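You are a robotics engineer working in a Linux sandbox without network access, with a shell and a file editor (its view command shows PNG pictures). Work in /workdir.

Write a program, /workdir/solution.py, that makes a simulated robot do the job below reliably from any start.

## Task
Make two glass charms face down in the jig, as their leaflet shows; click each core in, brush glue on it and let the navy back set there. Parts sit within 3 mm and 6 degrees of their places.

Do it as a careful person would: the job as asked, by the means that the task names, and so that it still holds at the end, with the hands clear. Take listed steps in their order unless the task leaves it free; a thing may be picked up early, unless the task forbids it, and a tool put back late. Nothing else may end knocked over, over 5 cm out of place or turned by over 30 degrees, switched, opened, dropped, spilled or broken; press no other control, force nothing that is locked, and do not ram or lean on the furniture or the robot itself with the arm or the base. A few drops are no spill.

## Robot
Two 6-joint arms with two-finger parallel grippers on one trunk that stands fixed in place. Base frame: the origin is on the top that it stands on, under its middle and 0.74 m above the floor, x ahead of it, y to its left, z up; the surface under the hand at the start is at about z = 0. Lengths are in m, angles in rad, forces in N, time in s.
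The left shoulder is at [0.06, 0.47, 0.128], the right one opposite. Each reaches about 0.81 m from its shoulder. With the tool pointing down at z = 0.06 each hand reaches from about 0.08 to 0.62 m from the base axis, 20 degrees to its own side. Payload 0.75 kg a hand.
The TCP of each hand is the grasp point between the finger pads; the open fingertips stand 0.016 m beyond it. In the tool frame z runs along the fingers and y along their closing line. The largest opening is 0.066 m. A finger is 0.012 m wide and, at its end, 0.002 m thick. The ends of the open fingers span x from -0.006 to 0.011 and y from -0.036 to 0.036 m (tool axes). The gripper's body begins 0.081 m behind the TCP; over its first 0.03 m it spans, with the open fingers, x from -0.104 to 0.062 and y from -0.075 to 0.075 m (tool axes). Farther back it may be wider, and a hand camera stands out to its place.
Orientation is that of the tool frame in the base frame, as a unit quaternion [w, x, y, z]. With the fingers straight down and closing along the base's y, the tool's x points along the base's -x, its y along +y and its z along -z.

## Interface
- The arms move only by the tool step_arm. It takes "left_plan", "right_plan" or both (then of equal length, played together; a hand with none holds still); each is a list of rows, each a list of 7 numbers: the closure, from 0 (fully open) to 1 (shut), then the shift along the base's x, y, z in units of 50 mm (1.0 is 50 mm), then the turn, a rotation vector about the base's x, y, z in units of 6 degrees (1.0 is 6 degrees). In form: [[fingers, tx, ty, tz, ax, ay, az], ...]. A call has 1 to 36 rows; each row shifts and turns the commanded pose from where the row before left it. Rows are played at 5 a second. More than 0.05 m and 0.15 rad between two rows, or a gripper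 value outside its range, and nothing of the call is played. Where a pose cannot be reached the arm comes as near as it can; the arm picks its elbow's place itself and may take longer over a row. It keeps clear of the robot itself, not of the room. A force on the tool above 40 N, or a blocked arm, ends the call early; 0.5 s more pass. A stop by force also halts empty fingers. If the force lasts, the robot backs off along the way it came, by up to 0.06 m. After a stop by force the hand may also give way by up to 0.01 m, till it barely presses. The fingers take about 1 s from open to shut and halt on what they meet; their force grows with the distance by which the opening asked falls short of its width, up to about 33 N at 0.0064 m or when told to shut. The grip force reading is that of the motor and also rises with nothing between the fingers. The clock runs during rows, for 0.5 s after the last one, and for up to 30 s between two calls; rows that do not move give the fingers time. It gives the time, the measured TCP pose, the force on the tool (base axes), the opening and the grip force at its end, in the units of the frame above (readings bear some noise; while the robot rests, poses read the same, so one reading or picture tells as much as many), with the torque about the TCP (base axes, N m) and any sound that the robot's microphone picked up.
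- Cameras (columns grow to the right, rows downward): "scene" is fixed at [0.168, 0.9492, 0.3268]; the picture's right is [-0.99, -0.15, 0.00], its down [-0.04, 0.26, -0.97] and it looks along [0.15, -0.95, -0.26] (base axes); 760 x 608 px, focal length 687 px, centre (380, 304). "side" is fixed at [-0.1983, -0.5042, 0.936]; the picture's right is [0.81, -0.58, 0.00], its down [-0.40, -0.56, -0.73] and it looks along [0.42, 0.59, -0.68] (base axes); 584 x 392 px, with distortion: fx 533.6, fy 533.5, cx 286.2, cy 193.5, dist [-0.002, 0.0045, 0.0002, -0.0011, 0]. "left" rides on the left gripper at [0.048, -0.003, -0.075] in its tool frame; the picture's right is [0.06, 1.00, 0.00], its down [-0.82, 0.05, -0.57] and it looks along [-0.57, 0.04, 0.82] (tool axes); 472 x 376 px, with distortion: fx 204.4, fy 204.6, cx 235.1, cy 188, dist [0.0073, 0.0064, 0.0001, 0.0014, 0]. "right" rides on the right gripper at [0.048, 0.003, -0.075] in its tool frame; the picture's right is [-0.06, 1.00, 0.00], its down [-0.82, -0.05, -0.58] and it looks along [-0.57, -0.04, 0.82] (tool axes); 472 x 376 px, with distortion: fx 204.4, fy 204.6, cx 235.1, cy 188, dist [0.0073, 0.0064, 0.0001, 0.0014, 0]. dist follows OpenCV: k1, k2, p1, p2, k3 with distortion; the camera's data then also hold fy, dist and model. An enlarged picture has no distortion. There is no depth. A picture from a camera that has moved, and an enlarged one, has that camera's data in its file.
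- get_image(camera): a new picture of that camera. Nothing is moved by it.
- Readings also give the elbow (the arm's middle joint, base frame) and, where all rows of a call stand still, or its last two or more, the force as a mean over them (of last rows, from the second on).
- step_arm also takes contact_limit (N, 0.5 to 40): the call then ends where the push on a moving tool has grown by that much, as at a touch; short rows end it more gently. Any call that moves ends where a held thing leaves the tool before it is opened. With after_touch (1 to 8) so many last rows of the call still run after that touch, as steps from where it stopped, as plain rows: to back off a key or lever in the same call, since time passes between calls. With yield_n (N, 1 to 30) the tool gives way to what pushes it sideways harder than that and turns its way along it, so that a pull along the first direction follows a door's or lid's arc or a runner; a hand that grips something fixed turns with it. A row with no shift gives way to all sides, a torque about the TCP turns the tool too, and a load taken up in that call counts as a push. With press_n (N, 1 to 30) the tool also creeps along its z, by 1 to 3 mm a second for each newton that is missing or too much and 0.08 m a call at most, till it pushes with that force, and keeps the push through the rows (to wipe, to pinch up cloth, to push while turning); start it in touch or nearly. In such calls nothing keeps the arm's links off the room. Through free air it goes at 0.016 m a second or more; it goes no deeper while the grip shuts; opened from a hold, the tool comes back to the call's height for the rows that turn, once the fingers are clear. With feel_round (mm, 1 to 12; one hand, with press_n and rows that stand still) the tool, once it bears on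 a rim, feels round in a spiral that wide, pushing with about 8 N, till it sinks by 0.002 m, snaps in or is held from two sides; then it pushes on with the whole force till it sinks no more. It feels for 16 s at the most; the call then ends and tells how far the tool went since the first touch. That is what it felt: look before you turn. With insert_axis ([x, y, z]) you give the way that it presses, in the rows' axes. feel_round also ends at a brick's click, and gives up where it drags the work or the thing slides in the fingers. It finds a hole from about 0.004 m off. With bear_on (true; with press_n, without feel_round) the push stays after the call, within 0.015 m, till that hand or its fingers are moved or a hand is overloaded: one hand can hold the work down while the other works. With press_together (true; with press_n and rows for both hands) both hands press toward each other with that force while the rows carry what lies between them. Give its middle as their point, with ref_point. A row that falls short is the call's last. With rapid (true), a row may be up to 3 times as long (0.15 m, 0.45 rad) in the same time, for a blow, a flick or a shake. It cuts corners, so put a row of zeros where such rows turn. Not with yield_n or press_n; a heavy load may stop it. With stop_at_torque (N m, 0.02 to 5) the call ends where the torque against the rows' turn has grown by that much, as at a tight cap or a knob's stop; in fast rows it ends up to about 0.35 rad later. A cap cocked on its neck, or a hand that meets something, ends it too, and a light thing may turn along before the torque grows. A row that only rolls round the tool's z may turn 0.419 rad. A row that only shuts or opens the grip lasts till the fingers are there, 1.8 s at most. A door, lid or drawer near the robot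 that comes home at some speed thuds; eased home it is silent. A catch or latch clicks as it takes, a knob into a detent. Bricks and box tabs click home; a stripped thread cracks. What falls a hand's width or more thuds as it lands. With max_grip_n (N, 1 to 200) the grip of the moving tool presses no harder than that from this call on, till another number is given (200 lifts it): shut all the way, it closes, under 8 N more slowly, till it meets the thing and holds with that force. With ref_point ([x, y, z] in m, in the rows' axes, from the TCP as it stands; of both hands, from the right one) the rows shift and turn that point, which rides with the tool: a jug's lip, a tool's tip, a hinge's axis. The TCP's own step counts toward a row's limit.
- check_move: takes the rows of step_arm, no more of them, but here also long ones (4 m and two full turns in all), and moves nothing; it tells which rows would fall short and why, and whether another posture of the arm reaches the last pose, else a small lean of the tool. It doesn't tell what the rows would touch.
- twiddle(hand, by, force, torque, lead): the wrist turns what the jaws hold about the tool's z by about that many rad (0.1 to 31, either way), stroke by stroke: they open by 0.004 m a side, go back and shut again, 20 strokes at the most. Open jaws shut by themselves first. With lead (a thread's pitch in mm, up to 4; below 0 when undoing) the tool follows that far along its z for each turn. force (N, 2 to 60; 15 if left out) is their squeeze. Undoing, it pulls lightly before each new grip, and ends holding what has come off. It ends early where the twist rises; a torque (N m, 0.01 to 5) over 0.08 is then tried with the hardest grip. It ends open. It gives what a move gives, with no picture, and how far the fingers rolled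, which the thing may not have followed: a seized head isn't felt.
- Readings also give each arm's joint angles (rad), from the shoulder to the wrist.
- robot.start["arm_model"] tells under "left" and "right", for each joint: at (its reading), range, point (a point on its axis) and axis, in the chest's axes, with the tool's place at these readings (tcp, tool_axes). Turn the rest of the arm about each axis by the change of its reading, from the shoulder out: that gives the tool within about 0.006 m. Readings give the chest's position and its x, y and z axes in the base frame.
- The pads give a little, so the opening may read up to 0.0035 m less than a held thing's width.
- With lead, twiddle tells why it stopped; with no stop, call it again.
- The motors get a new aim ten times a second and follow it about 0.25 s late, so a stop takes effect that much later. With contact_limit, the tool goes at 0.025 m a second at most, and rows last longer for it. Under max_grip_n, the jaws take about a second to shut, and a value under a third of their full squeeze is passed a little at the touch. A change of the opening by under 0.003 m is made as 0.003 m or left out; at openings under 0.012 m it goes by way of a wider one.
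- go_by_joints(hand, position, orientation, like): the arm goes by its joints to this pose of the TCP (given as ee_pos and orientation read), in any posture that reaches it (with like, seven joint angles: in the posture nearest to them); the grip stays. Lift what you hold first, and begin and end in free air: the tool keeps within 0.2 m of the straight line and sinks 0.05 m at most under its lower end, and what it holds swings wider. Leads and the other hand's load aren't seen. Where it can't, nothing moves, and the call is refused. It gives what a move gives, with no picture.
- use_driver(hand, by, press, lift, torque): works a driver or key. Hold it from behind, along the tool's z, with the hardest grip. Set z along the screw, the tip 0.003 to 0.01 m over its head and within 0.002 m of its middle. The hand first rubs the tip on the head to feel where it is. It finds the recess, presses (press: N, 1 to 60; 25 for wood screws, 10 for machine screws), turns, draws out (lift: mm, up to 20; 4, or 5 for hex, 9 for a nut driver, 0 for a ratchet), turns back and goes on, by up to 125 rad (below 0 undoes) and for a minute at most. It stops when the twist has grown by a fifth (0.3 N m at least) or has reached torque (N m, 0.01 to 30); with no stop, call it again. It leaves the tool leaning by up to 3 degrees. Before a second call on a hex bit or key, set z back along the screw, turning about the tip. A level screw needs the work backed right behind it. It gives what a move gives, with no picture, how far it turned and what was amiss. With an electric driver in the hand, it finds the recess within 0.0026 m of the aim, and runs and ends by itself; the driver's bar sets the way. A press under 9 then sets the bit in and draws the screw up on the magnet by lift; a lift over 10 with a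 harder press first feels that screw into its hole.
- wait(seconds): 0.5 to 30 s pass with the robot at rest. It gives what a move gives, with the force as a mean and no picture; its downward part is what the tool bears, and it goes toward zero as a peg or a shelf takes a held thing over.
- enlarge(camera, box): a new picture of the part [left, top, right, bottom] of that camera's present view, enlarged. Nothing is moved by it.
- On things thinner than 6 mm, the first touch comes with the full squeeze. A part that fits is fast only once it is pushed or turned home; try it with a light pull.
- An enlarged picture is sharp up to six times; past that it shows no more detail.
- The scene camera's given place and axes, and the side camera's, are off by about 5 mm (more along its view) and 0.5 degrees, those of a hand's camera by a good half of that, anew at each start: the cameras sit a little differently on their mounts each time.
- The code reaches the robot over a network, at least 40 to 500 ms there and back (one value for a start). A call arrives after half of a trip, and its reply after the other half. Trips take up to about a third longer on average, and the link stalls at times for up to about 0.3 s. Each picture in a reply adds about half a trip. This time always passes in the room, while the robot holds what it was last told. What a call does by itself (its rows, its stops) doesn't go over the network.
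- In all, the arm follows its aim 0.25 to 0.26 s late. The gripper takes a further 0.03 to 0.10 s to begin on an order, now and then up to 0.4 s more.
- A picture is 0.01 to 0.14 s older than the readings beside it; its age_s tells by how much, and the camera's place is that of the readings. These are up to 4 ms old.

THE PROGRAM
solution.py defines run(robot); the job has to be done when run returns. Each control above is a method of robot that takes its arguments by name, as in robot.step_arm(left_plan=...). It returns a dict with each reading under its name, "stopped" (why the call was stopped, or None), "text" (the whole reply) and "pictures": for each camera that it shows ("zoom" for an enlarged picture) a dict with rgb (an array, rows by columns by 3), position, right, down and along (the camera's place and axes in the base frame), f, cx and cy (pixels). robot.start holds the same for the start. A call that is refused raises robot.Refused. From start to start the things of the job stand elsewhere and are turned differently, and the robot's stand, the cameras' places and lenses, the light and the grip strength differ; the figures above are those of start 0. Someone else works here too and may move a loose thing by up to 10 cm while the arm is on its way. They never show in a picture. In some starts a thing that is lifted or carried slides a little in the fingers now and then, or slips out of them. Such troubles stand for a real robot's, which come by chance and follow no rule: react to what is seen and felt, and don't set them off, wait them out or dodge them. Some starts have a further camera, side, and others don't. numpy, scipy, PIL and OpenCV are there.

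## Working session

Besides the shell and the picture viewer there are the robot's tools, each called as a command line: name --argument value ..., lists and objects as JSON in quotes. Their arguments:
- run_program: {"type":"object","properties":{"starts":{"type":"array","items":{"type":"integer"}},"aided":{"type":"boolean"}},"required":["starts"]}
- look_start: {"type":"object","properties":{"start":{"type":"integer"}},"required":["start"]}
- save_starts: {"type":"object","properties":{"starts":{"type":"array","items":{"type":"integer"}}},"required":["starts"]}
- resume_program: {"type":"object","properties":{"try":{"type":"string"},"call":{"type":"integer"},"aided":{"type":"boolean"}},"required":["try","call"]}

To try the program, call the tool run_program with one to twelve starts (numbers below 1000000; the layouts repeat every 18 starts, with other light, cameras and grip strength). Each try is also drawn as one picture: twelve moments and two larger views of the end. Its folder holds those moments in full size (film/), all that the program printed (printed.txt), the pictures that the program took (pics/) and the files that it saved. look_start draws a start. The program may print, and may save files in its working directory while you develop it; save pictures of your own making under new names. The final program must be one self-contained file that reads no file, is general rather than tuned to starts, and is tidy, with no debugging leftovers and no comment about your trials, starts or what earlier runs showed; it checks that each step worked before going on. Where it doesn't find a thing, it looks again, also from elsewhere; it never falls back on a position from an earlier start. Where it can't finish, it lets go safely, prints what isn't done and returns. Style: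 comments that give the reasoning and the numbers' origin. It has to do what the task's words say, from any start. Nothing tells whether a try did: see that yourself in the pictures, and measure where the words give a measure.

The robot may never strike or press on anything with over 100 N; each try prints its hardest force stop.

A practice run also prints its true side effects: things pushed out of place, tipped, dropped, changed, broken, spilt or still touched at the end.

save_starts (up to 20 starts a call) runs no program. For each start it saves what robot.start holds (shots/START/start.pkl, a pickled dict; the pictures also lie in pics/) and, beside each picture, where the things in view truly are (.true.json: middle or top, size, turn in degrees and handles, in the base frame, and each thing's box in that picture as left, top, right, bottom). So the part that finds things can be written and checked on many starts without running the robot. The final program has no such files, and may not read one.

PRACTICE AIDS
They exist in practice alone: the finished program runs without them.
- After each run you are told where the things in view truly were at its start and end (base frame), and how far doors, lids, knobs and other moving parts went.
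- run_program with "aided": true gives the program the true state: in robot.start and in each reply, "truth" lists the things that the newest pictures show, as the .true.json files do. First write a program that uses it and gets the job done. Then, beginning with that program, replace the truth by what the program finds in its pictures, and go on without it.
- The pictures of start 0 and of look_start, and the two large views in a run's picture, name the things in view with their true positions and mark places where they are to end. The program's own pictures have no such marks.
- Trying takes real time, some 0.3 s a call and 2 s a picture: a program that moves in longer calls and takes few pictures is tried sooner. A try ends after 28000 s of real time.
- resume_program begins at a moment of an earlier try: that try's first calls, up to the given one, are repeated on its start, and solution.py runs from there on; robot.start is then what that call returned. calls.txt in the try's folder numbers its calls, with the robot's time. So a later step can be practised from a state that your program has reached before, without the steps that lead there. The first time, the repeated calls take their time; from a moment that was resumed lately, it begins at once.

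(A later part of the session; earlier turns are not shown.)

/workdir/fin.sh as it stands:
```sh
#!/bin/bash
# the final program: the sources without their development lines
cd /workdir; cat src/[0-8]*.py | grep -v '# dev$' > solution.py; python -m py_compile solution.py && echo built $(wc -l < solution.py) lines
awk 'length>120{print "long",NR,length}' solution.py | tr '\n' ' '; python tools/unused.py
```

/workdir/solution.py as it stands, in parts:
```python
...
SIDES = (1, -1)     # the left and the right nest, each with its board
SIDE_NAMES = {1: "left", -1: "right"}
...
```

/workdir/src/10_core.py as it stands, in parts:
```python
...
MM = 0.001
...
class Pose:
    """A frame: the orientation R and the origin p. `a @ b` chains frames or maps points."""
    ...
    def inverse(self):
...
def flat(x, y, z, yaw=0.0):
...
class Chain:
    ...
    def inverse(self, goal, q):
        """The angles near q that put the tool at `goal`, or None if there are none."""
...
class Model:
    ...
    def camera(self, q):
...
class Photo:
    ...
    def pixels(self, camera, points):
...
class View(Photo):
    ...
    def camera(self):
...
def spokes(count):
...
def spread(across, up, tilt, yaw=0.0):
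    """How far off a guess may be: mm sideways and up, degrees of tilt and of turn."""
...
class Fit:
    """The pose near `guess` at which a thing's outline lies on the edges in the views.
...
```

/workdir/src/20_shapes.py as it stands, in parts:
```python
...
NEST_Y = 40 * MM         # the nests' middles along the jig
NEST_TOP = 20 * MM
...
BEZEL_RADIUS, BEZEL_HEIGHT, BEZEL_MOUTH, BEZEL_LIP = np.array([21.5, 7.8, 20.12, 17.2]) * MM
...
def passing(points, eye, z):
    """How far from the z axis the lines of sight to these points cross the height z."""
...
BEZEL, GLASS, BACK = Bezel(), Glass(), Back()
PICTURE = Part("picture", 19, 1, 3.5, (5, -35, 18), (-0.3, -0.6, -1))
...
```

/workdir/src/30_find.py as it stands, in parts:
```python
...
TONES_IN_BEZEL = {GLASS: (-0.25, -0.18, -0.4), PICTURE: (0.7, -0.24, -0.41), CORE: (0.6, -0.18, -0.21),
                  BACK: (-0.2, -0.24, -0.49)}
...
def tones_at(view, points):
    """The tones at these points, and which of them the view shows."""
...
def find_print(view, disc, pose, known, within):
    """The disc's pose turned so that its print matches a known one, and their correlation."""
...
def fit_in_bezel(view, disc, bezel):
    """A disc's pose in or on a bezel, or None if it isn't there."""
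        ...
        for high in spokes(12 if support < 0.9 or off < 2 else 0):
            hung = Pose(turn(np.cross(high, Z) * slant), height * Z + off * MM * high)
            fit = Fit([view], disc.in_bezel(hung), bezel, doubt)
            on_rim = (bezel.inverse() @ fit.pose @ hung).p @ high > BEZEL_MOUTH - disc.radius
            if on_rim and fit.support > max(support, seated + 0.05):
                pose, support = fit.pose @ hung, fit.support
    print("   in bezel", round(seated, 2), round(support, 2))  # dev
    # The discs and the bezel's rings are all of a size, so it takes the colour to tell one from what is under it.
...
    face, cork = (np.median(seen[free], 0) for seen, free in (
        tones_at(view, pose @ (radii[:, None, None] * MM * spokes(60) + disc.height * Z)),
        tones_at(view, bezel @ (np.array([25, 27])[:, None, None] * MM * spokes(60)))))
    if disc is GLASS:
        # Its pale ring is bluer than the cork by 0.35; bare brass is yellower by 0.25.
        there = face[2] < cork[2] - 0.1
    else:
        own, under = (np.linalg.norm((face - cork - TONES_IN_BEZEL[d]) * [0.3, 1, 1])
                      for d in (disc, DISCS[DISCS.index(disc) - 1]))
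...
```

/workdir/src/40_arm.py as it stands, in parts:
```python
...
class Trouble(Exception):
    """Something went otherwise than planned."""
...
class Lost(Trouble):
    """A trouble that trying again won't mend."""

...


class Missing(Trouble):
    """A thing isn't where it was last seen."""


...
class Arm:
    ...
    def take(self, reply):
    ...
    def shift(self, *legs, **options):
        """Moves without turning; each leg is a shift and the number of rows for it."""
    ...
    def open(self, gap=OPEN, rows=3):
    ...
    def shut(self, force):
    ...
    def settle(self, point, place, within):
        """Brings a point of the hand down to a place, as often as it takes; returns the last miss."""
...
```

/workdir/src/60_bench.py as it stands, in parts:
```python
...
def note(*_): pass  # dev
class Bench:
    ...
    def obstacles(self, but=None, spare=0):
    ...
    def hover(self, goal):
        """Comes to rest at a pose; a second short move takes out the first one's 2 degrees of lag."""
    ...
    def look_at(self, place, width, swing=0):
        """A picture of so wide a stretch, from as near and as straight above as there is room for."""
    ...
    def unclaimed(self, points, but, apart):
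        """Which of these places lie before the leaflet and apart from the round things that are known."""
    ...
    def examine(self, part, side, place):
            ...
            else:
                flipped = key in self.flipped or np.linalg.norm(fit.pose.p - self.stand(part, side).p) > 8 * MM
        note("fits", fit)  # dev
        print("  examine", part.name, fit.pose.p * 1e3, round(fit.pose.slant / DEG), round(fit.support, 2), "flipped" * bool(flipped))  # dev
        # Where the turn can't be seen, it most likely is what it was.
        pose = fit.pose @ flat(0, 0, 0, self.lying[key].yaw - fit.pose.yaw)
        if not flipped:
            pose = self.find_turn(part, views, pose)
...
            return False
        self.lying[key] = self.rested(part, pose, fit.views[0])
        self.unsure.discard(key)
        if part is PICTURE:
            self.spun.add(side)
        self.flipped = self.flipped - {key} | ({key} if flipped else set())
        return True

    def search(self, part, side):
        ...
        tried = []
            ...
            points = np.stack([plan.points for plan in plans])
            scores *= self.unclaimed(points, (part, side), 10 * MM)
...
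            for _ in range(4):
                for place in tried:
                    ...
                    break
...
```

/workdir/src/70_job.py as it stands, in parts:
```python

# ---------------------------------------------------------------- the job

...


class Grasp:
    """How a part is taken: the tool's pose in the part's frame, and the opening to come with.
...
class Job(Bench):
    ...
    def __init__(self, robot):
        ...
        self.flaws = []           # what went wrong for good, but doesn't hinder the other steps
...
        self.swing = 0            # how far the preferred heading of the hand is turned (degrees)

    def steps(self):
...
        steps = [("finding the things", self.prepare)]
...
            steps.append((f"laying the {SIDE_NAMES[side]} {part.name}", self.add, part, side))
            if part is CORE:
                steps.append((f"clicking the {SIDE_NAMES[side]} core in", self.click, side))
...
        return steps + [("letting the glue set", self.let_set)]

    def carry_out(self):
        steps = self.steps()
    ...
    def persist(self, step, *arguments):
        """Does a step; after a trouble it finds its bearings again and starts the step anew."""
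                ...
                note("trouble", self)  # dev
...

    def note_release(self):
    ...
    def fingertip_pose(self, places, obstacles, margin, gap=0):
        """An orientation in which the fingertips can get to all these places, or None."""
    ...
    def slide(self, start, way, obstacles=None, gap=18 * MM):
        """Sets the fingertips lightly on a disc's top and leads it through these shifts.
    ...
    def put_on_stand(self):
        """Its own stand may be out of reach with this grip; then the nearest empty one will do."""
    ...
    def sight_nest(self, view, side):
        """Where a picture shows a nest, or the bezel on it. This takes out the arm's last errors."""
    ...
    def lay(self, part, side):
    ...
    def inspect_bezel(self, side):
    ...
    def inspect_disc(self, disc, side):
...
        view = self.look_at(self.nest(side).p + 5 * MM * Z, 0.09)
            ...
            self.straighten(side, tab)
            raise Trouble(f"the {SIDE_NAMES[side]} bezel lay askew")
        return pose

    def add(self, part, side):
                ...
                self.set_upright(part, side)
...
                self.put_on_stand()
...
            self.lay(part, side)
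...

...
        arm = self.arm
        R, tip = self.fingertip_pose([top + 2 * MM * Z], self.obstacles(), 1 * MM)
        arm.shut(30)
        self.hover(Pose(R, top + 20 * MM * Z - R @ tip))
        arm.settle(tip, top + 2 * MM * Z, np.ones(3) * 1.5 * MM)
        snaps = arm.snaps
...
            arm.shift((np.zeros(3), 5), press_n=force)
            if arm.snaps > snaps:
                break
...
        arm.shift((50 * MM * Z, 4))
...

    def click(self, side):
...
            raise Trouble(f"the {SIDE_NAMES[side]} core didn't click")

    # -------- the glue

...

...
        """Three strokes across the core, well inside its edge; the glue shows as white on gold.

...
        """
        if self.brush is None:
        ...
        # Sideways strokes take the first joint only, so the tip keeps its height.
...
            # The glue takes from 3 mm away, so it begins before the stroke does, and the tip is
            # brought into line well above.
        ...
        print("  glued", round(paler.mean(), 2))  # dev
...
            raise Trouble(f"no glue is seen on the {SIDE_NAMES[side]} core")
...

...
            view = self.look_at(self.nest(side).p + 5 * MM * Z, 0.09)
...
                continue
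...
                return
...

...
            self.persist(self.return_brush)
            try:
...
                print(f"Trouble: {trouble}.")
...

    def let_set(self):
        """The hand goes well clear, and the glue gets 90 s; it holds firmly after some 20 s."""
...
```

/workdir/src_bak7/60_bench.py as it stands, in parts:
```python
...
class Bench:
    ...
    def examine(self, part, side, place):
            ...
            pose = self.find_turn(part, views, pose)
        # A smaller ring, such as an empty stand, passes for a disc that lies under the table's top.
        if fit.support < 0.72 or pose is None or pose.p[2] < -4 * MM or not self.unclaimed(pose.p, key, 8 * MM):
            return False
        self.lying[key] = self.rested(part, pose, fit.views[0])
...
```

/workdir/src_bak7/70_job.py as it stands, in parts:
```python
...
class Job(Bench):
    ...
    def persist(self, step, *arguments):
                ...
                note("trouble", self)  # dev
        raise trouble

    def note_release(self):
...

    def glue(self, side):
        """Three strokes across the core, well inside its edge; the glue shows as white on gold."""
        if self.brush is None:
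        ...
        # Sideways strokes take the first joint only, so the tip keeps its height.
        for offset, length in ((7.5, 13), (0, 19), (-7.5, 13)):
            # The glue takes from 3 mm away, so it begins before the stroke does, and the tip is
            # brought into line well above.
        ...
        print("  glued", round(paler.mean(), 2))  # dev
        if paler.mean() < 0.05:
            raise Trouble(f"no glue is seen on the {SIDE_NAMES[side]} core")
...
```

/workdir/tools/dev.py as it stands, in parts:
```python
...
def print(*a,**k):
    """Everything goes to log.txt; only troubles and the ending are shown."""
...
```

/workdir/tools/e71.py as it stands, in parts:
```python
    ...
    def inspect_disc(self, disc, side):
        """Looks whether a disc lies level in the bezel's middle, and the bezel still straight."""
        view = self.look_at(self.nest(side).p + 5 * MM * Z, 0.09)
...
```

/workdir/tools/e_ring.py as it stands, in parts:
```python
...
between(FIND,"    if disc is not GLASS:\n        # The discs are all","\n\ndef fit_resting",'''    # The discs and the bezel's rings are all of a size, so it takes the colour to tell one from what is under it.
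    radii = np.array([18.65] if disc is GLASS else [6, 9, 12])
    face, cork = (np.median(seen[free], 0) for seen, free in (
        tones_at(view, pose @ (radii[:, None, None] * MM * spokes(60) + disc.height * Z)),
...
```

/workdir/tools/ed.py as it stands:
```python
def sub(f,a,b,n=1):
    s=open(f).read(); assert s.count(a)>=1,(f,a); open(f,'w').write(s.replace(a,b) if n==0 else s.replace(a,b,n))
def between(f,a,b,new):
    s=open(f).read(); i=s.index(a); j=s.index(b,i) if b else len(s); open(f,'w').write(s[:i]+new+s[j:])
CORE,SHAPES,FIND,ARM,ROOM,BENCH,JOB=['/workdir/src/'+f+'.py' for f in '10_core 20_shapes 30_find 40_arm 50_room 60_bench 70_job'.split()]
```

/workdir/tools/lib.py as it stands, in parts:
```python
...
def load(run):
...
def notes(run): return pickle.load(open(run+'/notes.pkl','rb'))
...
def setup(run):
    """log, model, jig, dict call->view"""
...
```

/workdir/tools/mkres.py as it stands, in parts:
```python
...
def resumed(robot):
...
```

resume_program --try "097_start103" --call 527 --aided true

```text
start 103: the program ran to its end; ended at 1519 s after 27 calls; force stops 0; side effects: none; picture: runs/100_start103/film.png
truly, at the start (base frame, m): brass bezel middle [0.141, 0.134, 0.004], turned -50.0 degrees; glass cabochon middle [0.241, 0.447, 0.018], turned -100.0 degrees; picture disc middle [0.308, 0.364, 0.019], turned -100.0 degrees; navy card back middle [0.379, 0.352, 0.019], turned -100.0 degrees; brass bezel middle [0.389, 0.154, 0.004], turned 173.0 degrees; glass cabochon middle [0.125, -0.07, 0.018], turned -90.0 degrees; picture disc middle [0.206, -0.001, 0.019], turned -90.0 degrees; navy card back middle [0.278, -0.002, 0.019], turned -90.0 degrees; inked core middle [0.32, 0.433, 0.02], turned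 -100.0 degrees; inked core middle [0.205, -0.071, 0.02], turned -90.0 degrees; brush glue middle [0.27, -0.072, 0.068], turned -90.0 degrees; right layer board middle [0.2, -0.036, 0.022], turned -90.0 degrees; spine strap middle [0.235, -0.199, 0.021], turned -90.0 degrees; album page middle [0.375, -0.199, 0.017], turned -90.0 degrees; charm leaflet middle [0.557, 0.108, 0.133], turned -93.0 degrees; trim board middle [0.235, -0.225, 0.008], turned -90.0 degrees
truly, at the end (base frame, m): brass bezel middle [0.294, 0.12, 0.024], turned -89.0 degrees; glass cabochon middle [0.284, 0.2, 0.02], turned -90.0 degrees; picture disc middle [0.284, 0.2, 0.024], turned -90.0 degrees; navy card back middle [0.276, 0.201, 0.028], turned -90.0 degrees; brass bezel middle [0.293, 0.2, 0.024], turned -90.0 degrees; glass cabochon middle [0.284, 0.12, 0.02], turned -90.0 degrees; picture disc middle [0.284, 0.12, 0.024], turned -89.0 degrees; navy card back middle [0.278, 0.0, 0.019], turned -90.0 degrees; inked core middle [0.284, 0.2, 0.026], turned -90.0 degrees; inked core middle [0.284, 0.12, 0.026], turned -90.0 degrees; left layer board middle [0.309, 0.4, 0.009], turned -100.0 degrees; sample charm middle [0.393, 0.42, 0.014], turned -100.0 degrees; album front cover middle [0.375, -0.375, 0.018], turned -90.0 degrees; right layer board middle [0.201, -0.035, 0.022], turned -90.0 degrees; album page middle [0.375, -0.463, 0.017], turned -90.0 degrees; brush glue middle [0.27, -0.071, 0.068], turned -94.0 degrees
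 10 ! 6 1 1422 [([284.0, 201.0, 28.0], -90.0, 0)]
 27 ! slid 1 1519 [([276.0, 201.0, 28.0], -90.0, 0)]
```

```bash
cd /workdir && python tools/see.py 100_start103 4
```

```text
(no output)
```

View /workdir/view/a.png

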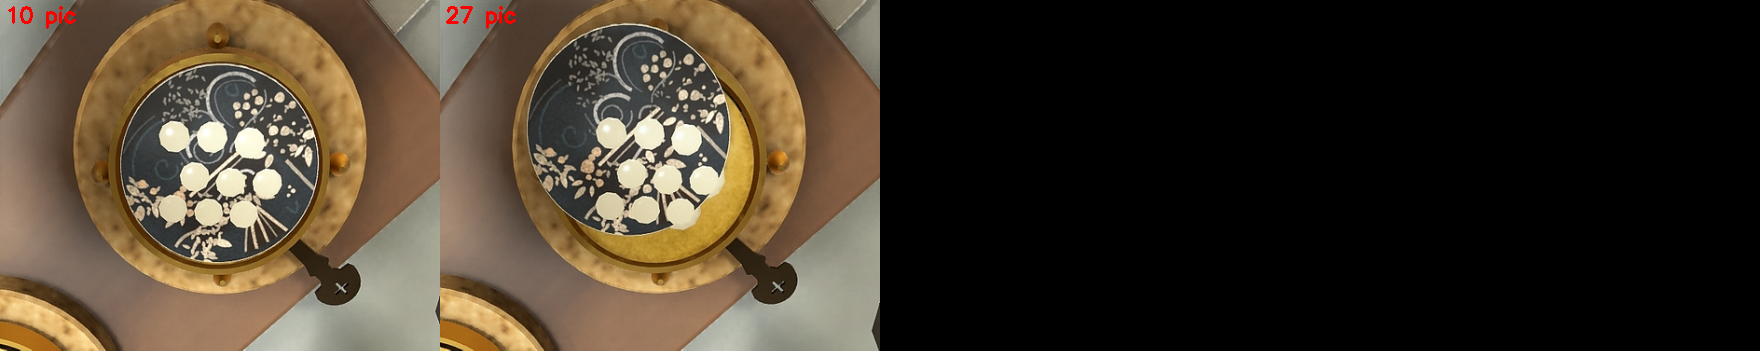

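```bash
cd /workdir && cat > tools/e6.py <<'EOF'
from ed import *
sub(ARM,'''class Missing(Trouble):''','''class Dried(Lost):
    """The glue has stood open for too long."""


class Missing(Trouble):''')
sub(JOB,'''        self.swing = 0  ''','''        self.glued_at = None      # the time at which the last coat of glue was begun
        self.swing = 0  ''')
between(JOB,'    def steps(self):','    def carry_out','''    def steps(self):
        """Each step is done for both charms before the next; only the glue can't wait for that."""
        steps = [("finding the things", self.prepare)]
        for part, side in product((BEZEL, GLASS, PICTURE, CORE), SIDES):
            steps.append((f"laying the {SIDE_NAMES[side]} {part.name}", self.add, part, side))
            if part is CORE:
                steps.append((f"clicking the {SIDE_NAMES[side]} core in", self.click, side))
        steps += [(f"gluing the {SIDE_NAMES[side]} back on", self.glue_back_on, side) for side in SIDES]
        return steps + [("letting the glue set", self.let_set)]

''')
sub(JOB,'''        raise trouble
''','''        raise Lost(trouble)
''')
sub(JOB,'''            self.lay(part, side)
        if part is BEZEL:
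            self.inspect_bezel(side)
        else:
            self.inspect_disc(part, side)
''','''            if part is BACK and self.arm.reply["time"] > self.glued_at + GLUE_WET:
                self.put_on_stand()
                raise Dried(f"the glue on the {SIDE_NAMES[side]} core has stood too long")
            self.lay(part, side)
        return self.inspect_bezel(side) if part is BEZEL else self.inspect_disc(part, side)
''')
sub(JOB,'''        """Looks whether a disc lies level in the bezel's middle, and the bezel still straight."""''','''        """Looks whether a disc lies level in the bezel's middle, and the bezel still straight; returns its pose."""''')
sub(JOB,'''            raise Trouble(f"the {SIDE_NAMES[side]} bezel lay askew")
''','''            raise Trouble(f"the {SIDE_NAMES[side]} bezel lay askew")
        return pose
''')
between(JOB,'    def click(self, side):','    # -------- the glue','''    def press(self, top, forces):
        """Presses on a place with the shut fingers, harder and harder; tells whether it ended with a snap."""
        arm = self.arm
        R, tip = self.fingertip_pose([top + 2 * MM * Z], self.obstacles(), 1 * MM)
        arm.shut(30)
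        self.hover(Pose(R, top + 20 * MM * Z - R @ tip))
        arm.settle(tip, top + 2 * MM * Z, np.ones(3) * 1.5 * MM)
        snaps = arm.snaps
        for force in forces:
            arm.shift((np.zeros(3), 5), press_n=force)
            if arm.snaps > snaps:
                break
        print("  press", force, (arm.hand @ tip - top) * 1e3, arm.reply["time"] - (self.glued_at or 0))  # dev
        arm.shift((50 * MM * Z, 4))
        return arm.snaps > snaps

    def click(self, side):
        if not self.press(self.nest(side) @ ((CORE.seat + CORE.height) * Z), (5, 10, 18, 24, 30)):
            raise Trouble(f"the {SIDE_NAMES[side]} core didn't click")

''')
sub(JOB,'''    def glue(self, side):
        """Three strokes across the core, well inside its edge; the glue shows as white on gold."""''','''    def glue(self, side, coat):
        """Three strokes across the core, well inside its edge; the glue shows as white on gold.

        A further coat also goes beside the dry one.
        """''')
sub(JOB,'''        for offset, length in ((7.5, 13), (0, 19), (-7.5, 13)):
''','''        self.glued_at = arm.reply["time"]
        for offset, length in [(7.5, 13), (0, 19), (-7.5, 13)] + [(13.5, 6), (-13.5, 6)] * (coat > 0):
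''')
sub(JOB,'''        if paler.mean() < 0.05:''','''        if paler.mean() < 0.05 and coat == 0:''')
sub(JOB,'''    def let_set(self):''','''    def press_back(self, side, back, coat):
        """The glue can hold the back a hair too high. Beads that aren't pressed flat show through its print."""
        for force in (6, 14):
            self.press(np.r_[back.p[:2], NEST_TOP + BACK.seat + BACK.height], (3, force))
            view = self.look_at(self.nest(side).p + 5 * MM * Z, 0.09)
            pose = fit_in_bezel(view, BACK, self.sight_nest(view, side))
            if pose is None or BACK not in self.prints:
                continue
            _, correlation = find_print(view, BACK, pose, self.prints[BACK], 180)
            print("  pressed", round(correlation, 2))  # dev
            # A clean print scores over 0.9, and one with a whole coat of beads, such as a dry one, 0.5 to 0.75.
            if correlation > (0.4 if coat else 0.8):
                return
        self.flaws.append(f"the {SIDE_NAMES[side]} back isn't seen to lie flat on its glue")

    def glue_back_on(self, side):
        """If the back is held up till the glue may be dry, it waits on a stand for a new coat."""
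        for coat in range(3):
            self.persist(self.glue, side, coat)
            self.persist(self.return_brush)
            try:
                return self.persist(self.press_back, side, self.persist(self.add, BACK, side), coat)
            except Dried as trouble:
                print(f"Trouble: {trouble}.")
        raise Lost("the glue keeps drying")

    def let_set(self):''')
sub(JOB,'''class Grasp:''','''# The glue takes for some 5 minutes. Laying a back and pressing it down can use up 90 s of them.
GLUE_WET = 210


class Grasp:''')
sub(JOB,'''# ---------------------------------------------------------------- the job

# The''','''# ---------------------------------------------------------------- the job

# The''')
sub(FIND,'''    radii = np.array([18.65] if disc is GLASS else [6, 9, 12])
''','''    # Beads of glue can show through the middle of a back.
    radii = np.array({GLASS: [18.65], BACK: [15, 16, 17]}.get(disc, [6, 9, 12]))
''')
sub(BENCH,'''        # A smaller ring, such as an empty stand, passes for a disc that lies under the table's top.
        if fit.support < 0.72 or pose is None or pose.p[2] < -4 * MM or not self.unclaimed(pose.p, key, 8 * MM):
''','''        # A smaller ring, such as an empty stand, passes for a disc that lies under the table's or a board's top.
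        sunk = fit.pose.p[2] < -4 * MM or height < -6 * MM
        if fit.support < 0.72 or pose is None or sunk or not self.unclaimed(pose.p, key, 8 * MM):
''')
sub(BENCH,'''            scores *= self.unclaimed(points, (part, side), 10 * MM)
''','''            scores *= self.unclaimed(points, (part, side), 10 * MM)
            # A bezel on its nest has so many rings that some of them fit anywhere near it.
            for nest in (self.nest(other) for other in SIDES if self.stacks[other]):
                back = nest.inverse()
                scores *= passing(back @ points.reshape(-1, 3), back @ view.camera.p,
                                  BEZEL_HEIGHT).reshape(scores.shape) > 18 * MM
''')
EOF
python tools/e6.py; ./fin.sh | tail -3; cat > tools/t1.py <<'EOF'
from lib import *
# colour margins of the back's test with the new radii
for run in ['096_start%d'%s for s in range(100,112,2)]+['096_start111','097_start103','097_start108']:
    log,m,jig,V=setup(run); L=open('runs/'+run+'/log.txt').read().split('\n'); out=[]
    G=[int(l.split()[0]) for l in L if ' glued' in l]; I=[int(l.split()[0]) for l in L if 'in bezel' in l]
    C=[i for i in I if i<G[0]][-1:]; 
    for i in C+[i for i in I if i>G[-1]]:
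        v=V[i]; nest=min((jig@flat(0,s*NEST_Y,NEST_TOP) for s in SIDES),key=lambda n:np.linalg.norm(v.pixels(v.camera,n.p[None])[0]-[236,188]))
        b=Fit([v],rim_outline,nest,spread(1.2,0,0)).pose
        face,cork=(np.median(seen[free],0) for seen,free in (tones_at(v,b@(np.array([15,16,17])[:,None,None]*MM*spokes(60)+9*MM*Z)),tones_at(v,b@(np.array([25,27])[:,None,None]*MM*spokes(60)))))
        out.append((i,[round(float(np.linalg.norm((face-cork-TONES_IN_BEZEL[d])*[.3,1,1])),2) for d in (BACK,CORE)]))
    print(run,out)
EOF
python tools/t1.py
cat > exp/dry.py <<'EOF'
def experiment(robot):
    J=resumed(robot); arm=J.arm; first=[1]; add=J.add
    def late(part,side):
        if first:
            first.clear()
            for _ in range(11): arm.take(robot.wait(seconds=30))
        return add(part,side)
    J.add=late
    for side in SIDES: J.persist(J.glue_back_on,side)
    J.let_set(); print('!',J.flaws)
    for side in SIDES:
        J.slide(J.nest(side)@(9*MM*Z),np.array([[-.008,0,0]])); J.look_at(J.nest(side).p+5*MM*Z,0.07); note('pic')
    for l in list(LINES):
        if 'press' in l or 'glued' in l: print('!',l)
EOF
python tools/mkres.py 096_start103 260 exp/dry.py
```

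```text
unused local outline {'eye'}
unused attrs set()
False False
096_start100 [(302, [0.83, 0.56]), (405, [0.05, 0.39]), (431, [0.03, 0.39])]
096_start102 [(245, [0.81, 0.53]), (351, [0.06, 0.41]), (374, [0.03, 0.39])]
096_start104 [(279, [0.83, 0.55]), (383, [0.04, 0.4]), (409, [0.03, 0.39])]
096_start106 [(270, [0.84, 0.56]), (377, [0.05, 0.41]), (402, [0.03, 0.39])]
096_start108 [(293, [0.81, 0.53]), (398, [0.04, 0.39]), (428, [0.03, 0.38])]
096_start110 [(310, [0.84, 0.56]), (415, [0.06, 0.39]), (437, [0.03, 0.38])]
096_start111 [(504, [0.81, 0.54]), (609, [0.03, 0.38]), (630, [0.02, 0.37])]
097_start103 [(242, [0.84, 0.56]), (530, [0.04, 0.38])]
097_start108 [(421, [0.8, 0.53]), (686, [0.87, 0.6])]
built
states at [39, 39, 69, 96, 119, 151, 171, 194, 216, 225, 248, 257, 292, 321, 332, 354, 374, 378]
resume at call 257 {1: 4, -1: 4}
```

resume_program --try "096_start103" --call 257 --aided true

```text
start 103: the program ran to its end; ended at 1905 s after 284 calls; force stops 0; side effects: none; picture: runs/101_start103/film.png
truly, at the start (base frame, m): brass bezel middle [0.141, 0.134, 0.004], turned -50.0 degrees; glass cabochon middle [0.241, 0.447, 0.018], turned -100.0 degrees; picture disc middle [0.308, 0.364, 0.019], turned -100.0 degrees; navy card back middle [0.379, 0.352, 0.019], turned -100.0 degrees; brass bezel middle [0.389, 0.154, 0.004], turned 173.0 degrees; glass cabochon middle [0.125, -0.07, 0.018], turned -90.0 degrees; picture disc middle [0.206, -0.001, 0.019], turned -90.0 degrees; navy card back middle [0.278, -0.002, 0.019], turned -90.0 degrees; inked core middle [0.32, 0.433, 0.02], turned -100.0 degrees; inked core middle [0.205, -0.071, 0.02], turned -90.0 degrees; brush glue middle [0.27, -0.072, 0.068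], turned -90.0 degrees; right layer board middle [0.2, -0.036, 0.022], turned -90.0 degrees; spine strap middle [0.235, -0.199, 0.021], turned -90.0 degrees; album page middle [0.375, -0.199, 0.017], turned -90.0 degrees; charm leaflet middle [0.557, 0.108, 0.133], turned -93.0 degrees; trim board middle [0.235, -0.225, 0.008], turned -90.0 degrees
truly, at the end (base frame, m): brass bezel middle [0.293, 0.119, 0.024], turned -93.0 degrees; glass cabochon middle [0.284, 0.2, 0.02], turned -90.0 degrees; picture disc middle [0.284, 0.2, 0.024], turned -91.0 degrees; navy card back middle [0.283, 0.201, 0.028], turned -91.0 degrees; brass bezel middle [0.293, 0.201, 0.024], turned -88.0 degrees; glass cabochon middle [0.284, 0.12, 0.02], turned -94.0 degrees; picture disc middle [0.284, 0.12, 0.024], turned -95.0 degrees; navy card back middle [0.284, 0.12, 0.028], turned -94.0 degrees; inked core middle [0.284, 0.2, 0.026], turned -91.0 degrees; inked core middle [0.284, 0.12, 0.026], turned -94.0 degrees; brush glue middle [0.271, -0.069, 0.068], turned -96.0 degrees; right layer board middle [0.202, -0.035, 0.022], turned -90.0 degrees; album front cover middle [0.375, -0.375, 0.018], turned -90.0 degrees; charm leaflet middle [0.557, 0.108, 0.133], turned -93.0 degrees; album page middle [0.375, -0.463, 0.017], turned -90.0 degrees; page board middle [0.375, -0.375, 0.008], turned -90.0 degrees
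 77 Trouble: the glue on the left core has stood too long.
252 ! []
284 !  35   glued 0.26
284 ! 124   glued 0.11
284 ! 167   press 6 [-0.7  -0.68 -0.04] 235.29999999999995
284 ! 171   pressed 0.69
284 ! 207   glued 0.19
284 ! 244   press 6 [ 0.33  0.53 -0.3 ] 179.0
284 ! 248   pressed 0.97
```

```bash
cd /workdir; python tools/see.py 101_start103 6 $(awk '/glued|pressed/{printf "%s,",$1}' runs/101_start103/log.txt | cut -d, -f1-5),$(python - <<'EOF'
import pickle
N=pickle.load(open('/workdir/runs/101_start103/notes.pkl','rb')); print(','.join([str(n[0]) for n in N if len(n)>1 and isinstance(n[1],str) and n[1]=='pic'][-2:]))
EOF
); ./fin.sh | head -1
```

```text
built 2378 linesException ignored on flushing sys.stdout:
BrokenPipeError: [Errno 32] Broken pipe
```

View /workdir/view/a.png

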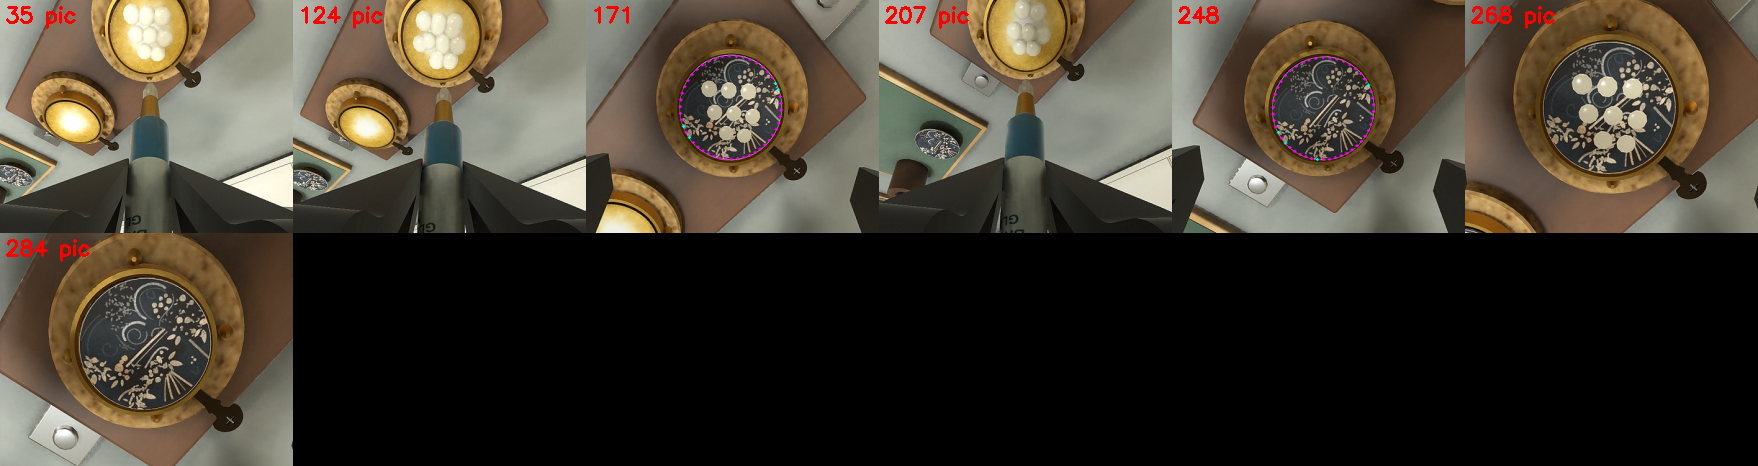

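```bash
cd /workdir && ./fin.sh && wc -l solution.py && python -c "import ast;ast.parse(open('solution.py').read())" && grep -n "dev" solution.py | head
```

```text
built 2378 lines
unused local board_outline {'eye'}
unused local rim_outline {'eye'}
unused local outline {'eye'}
unused attrs set()
False False
2378 solution.py
```

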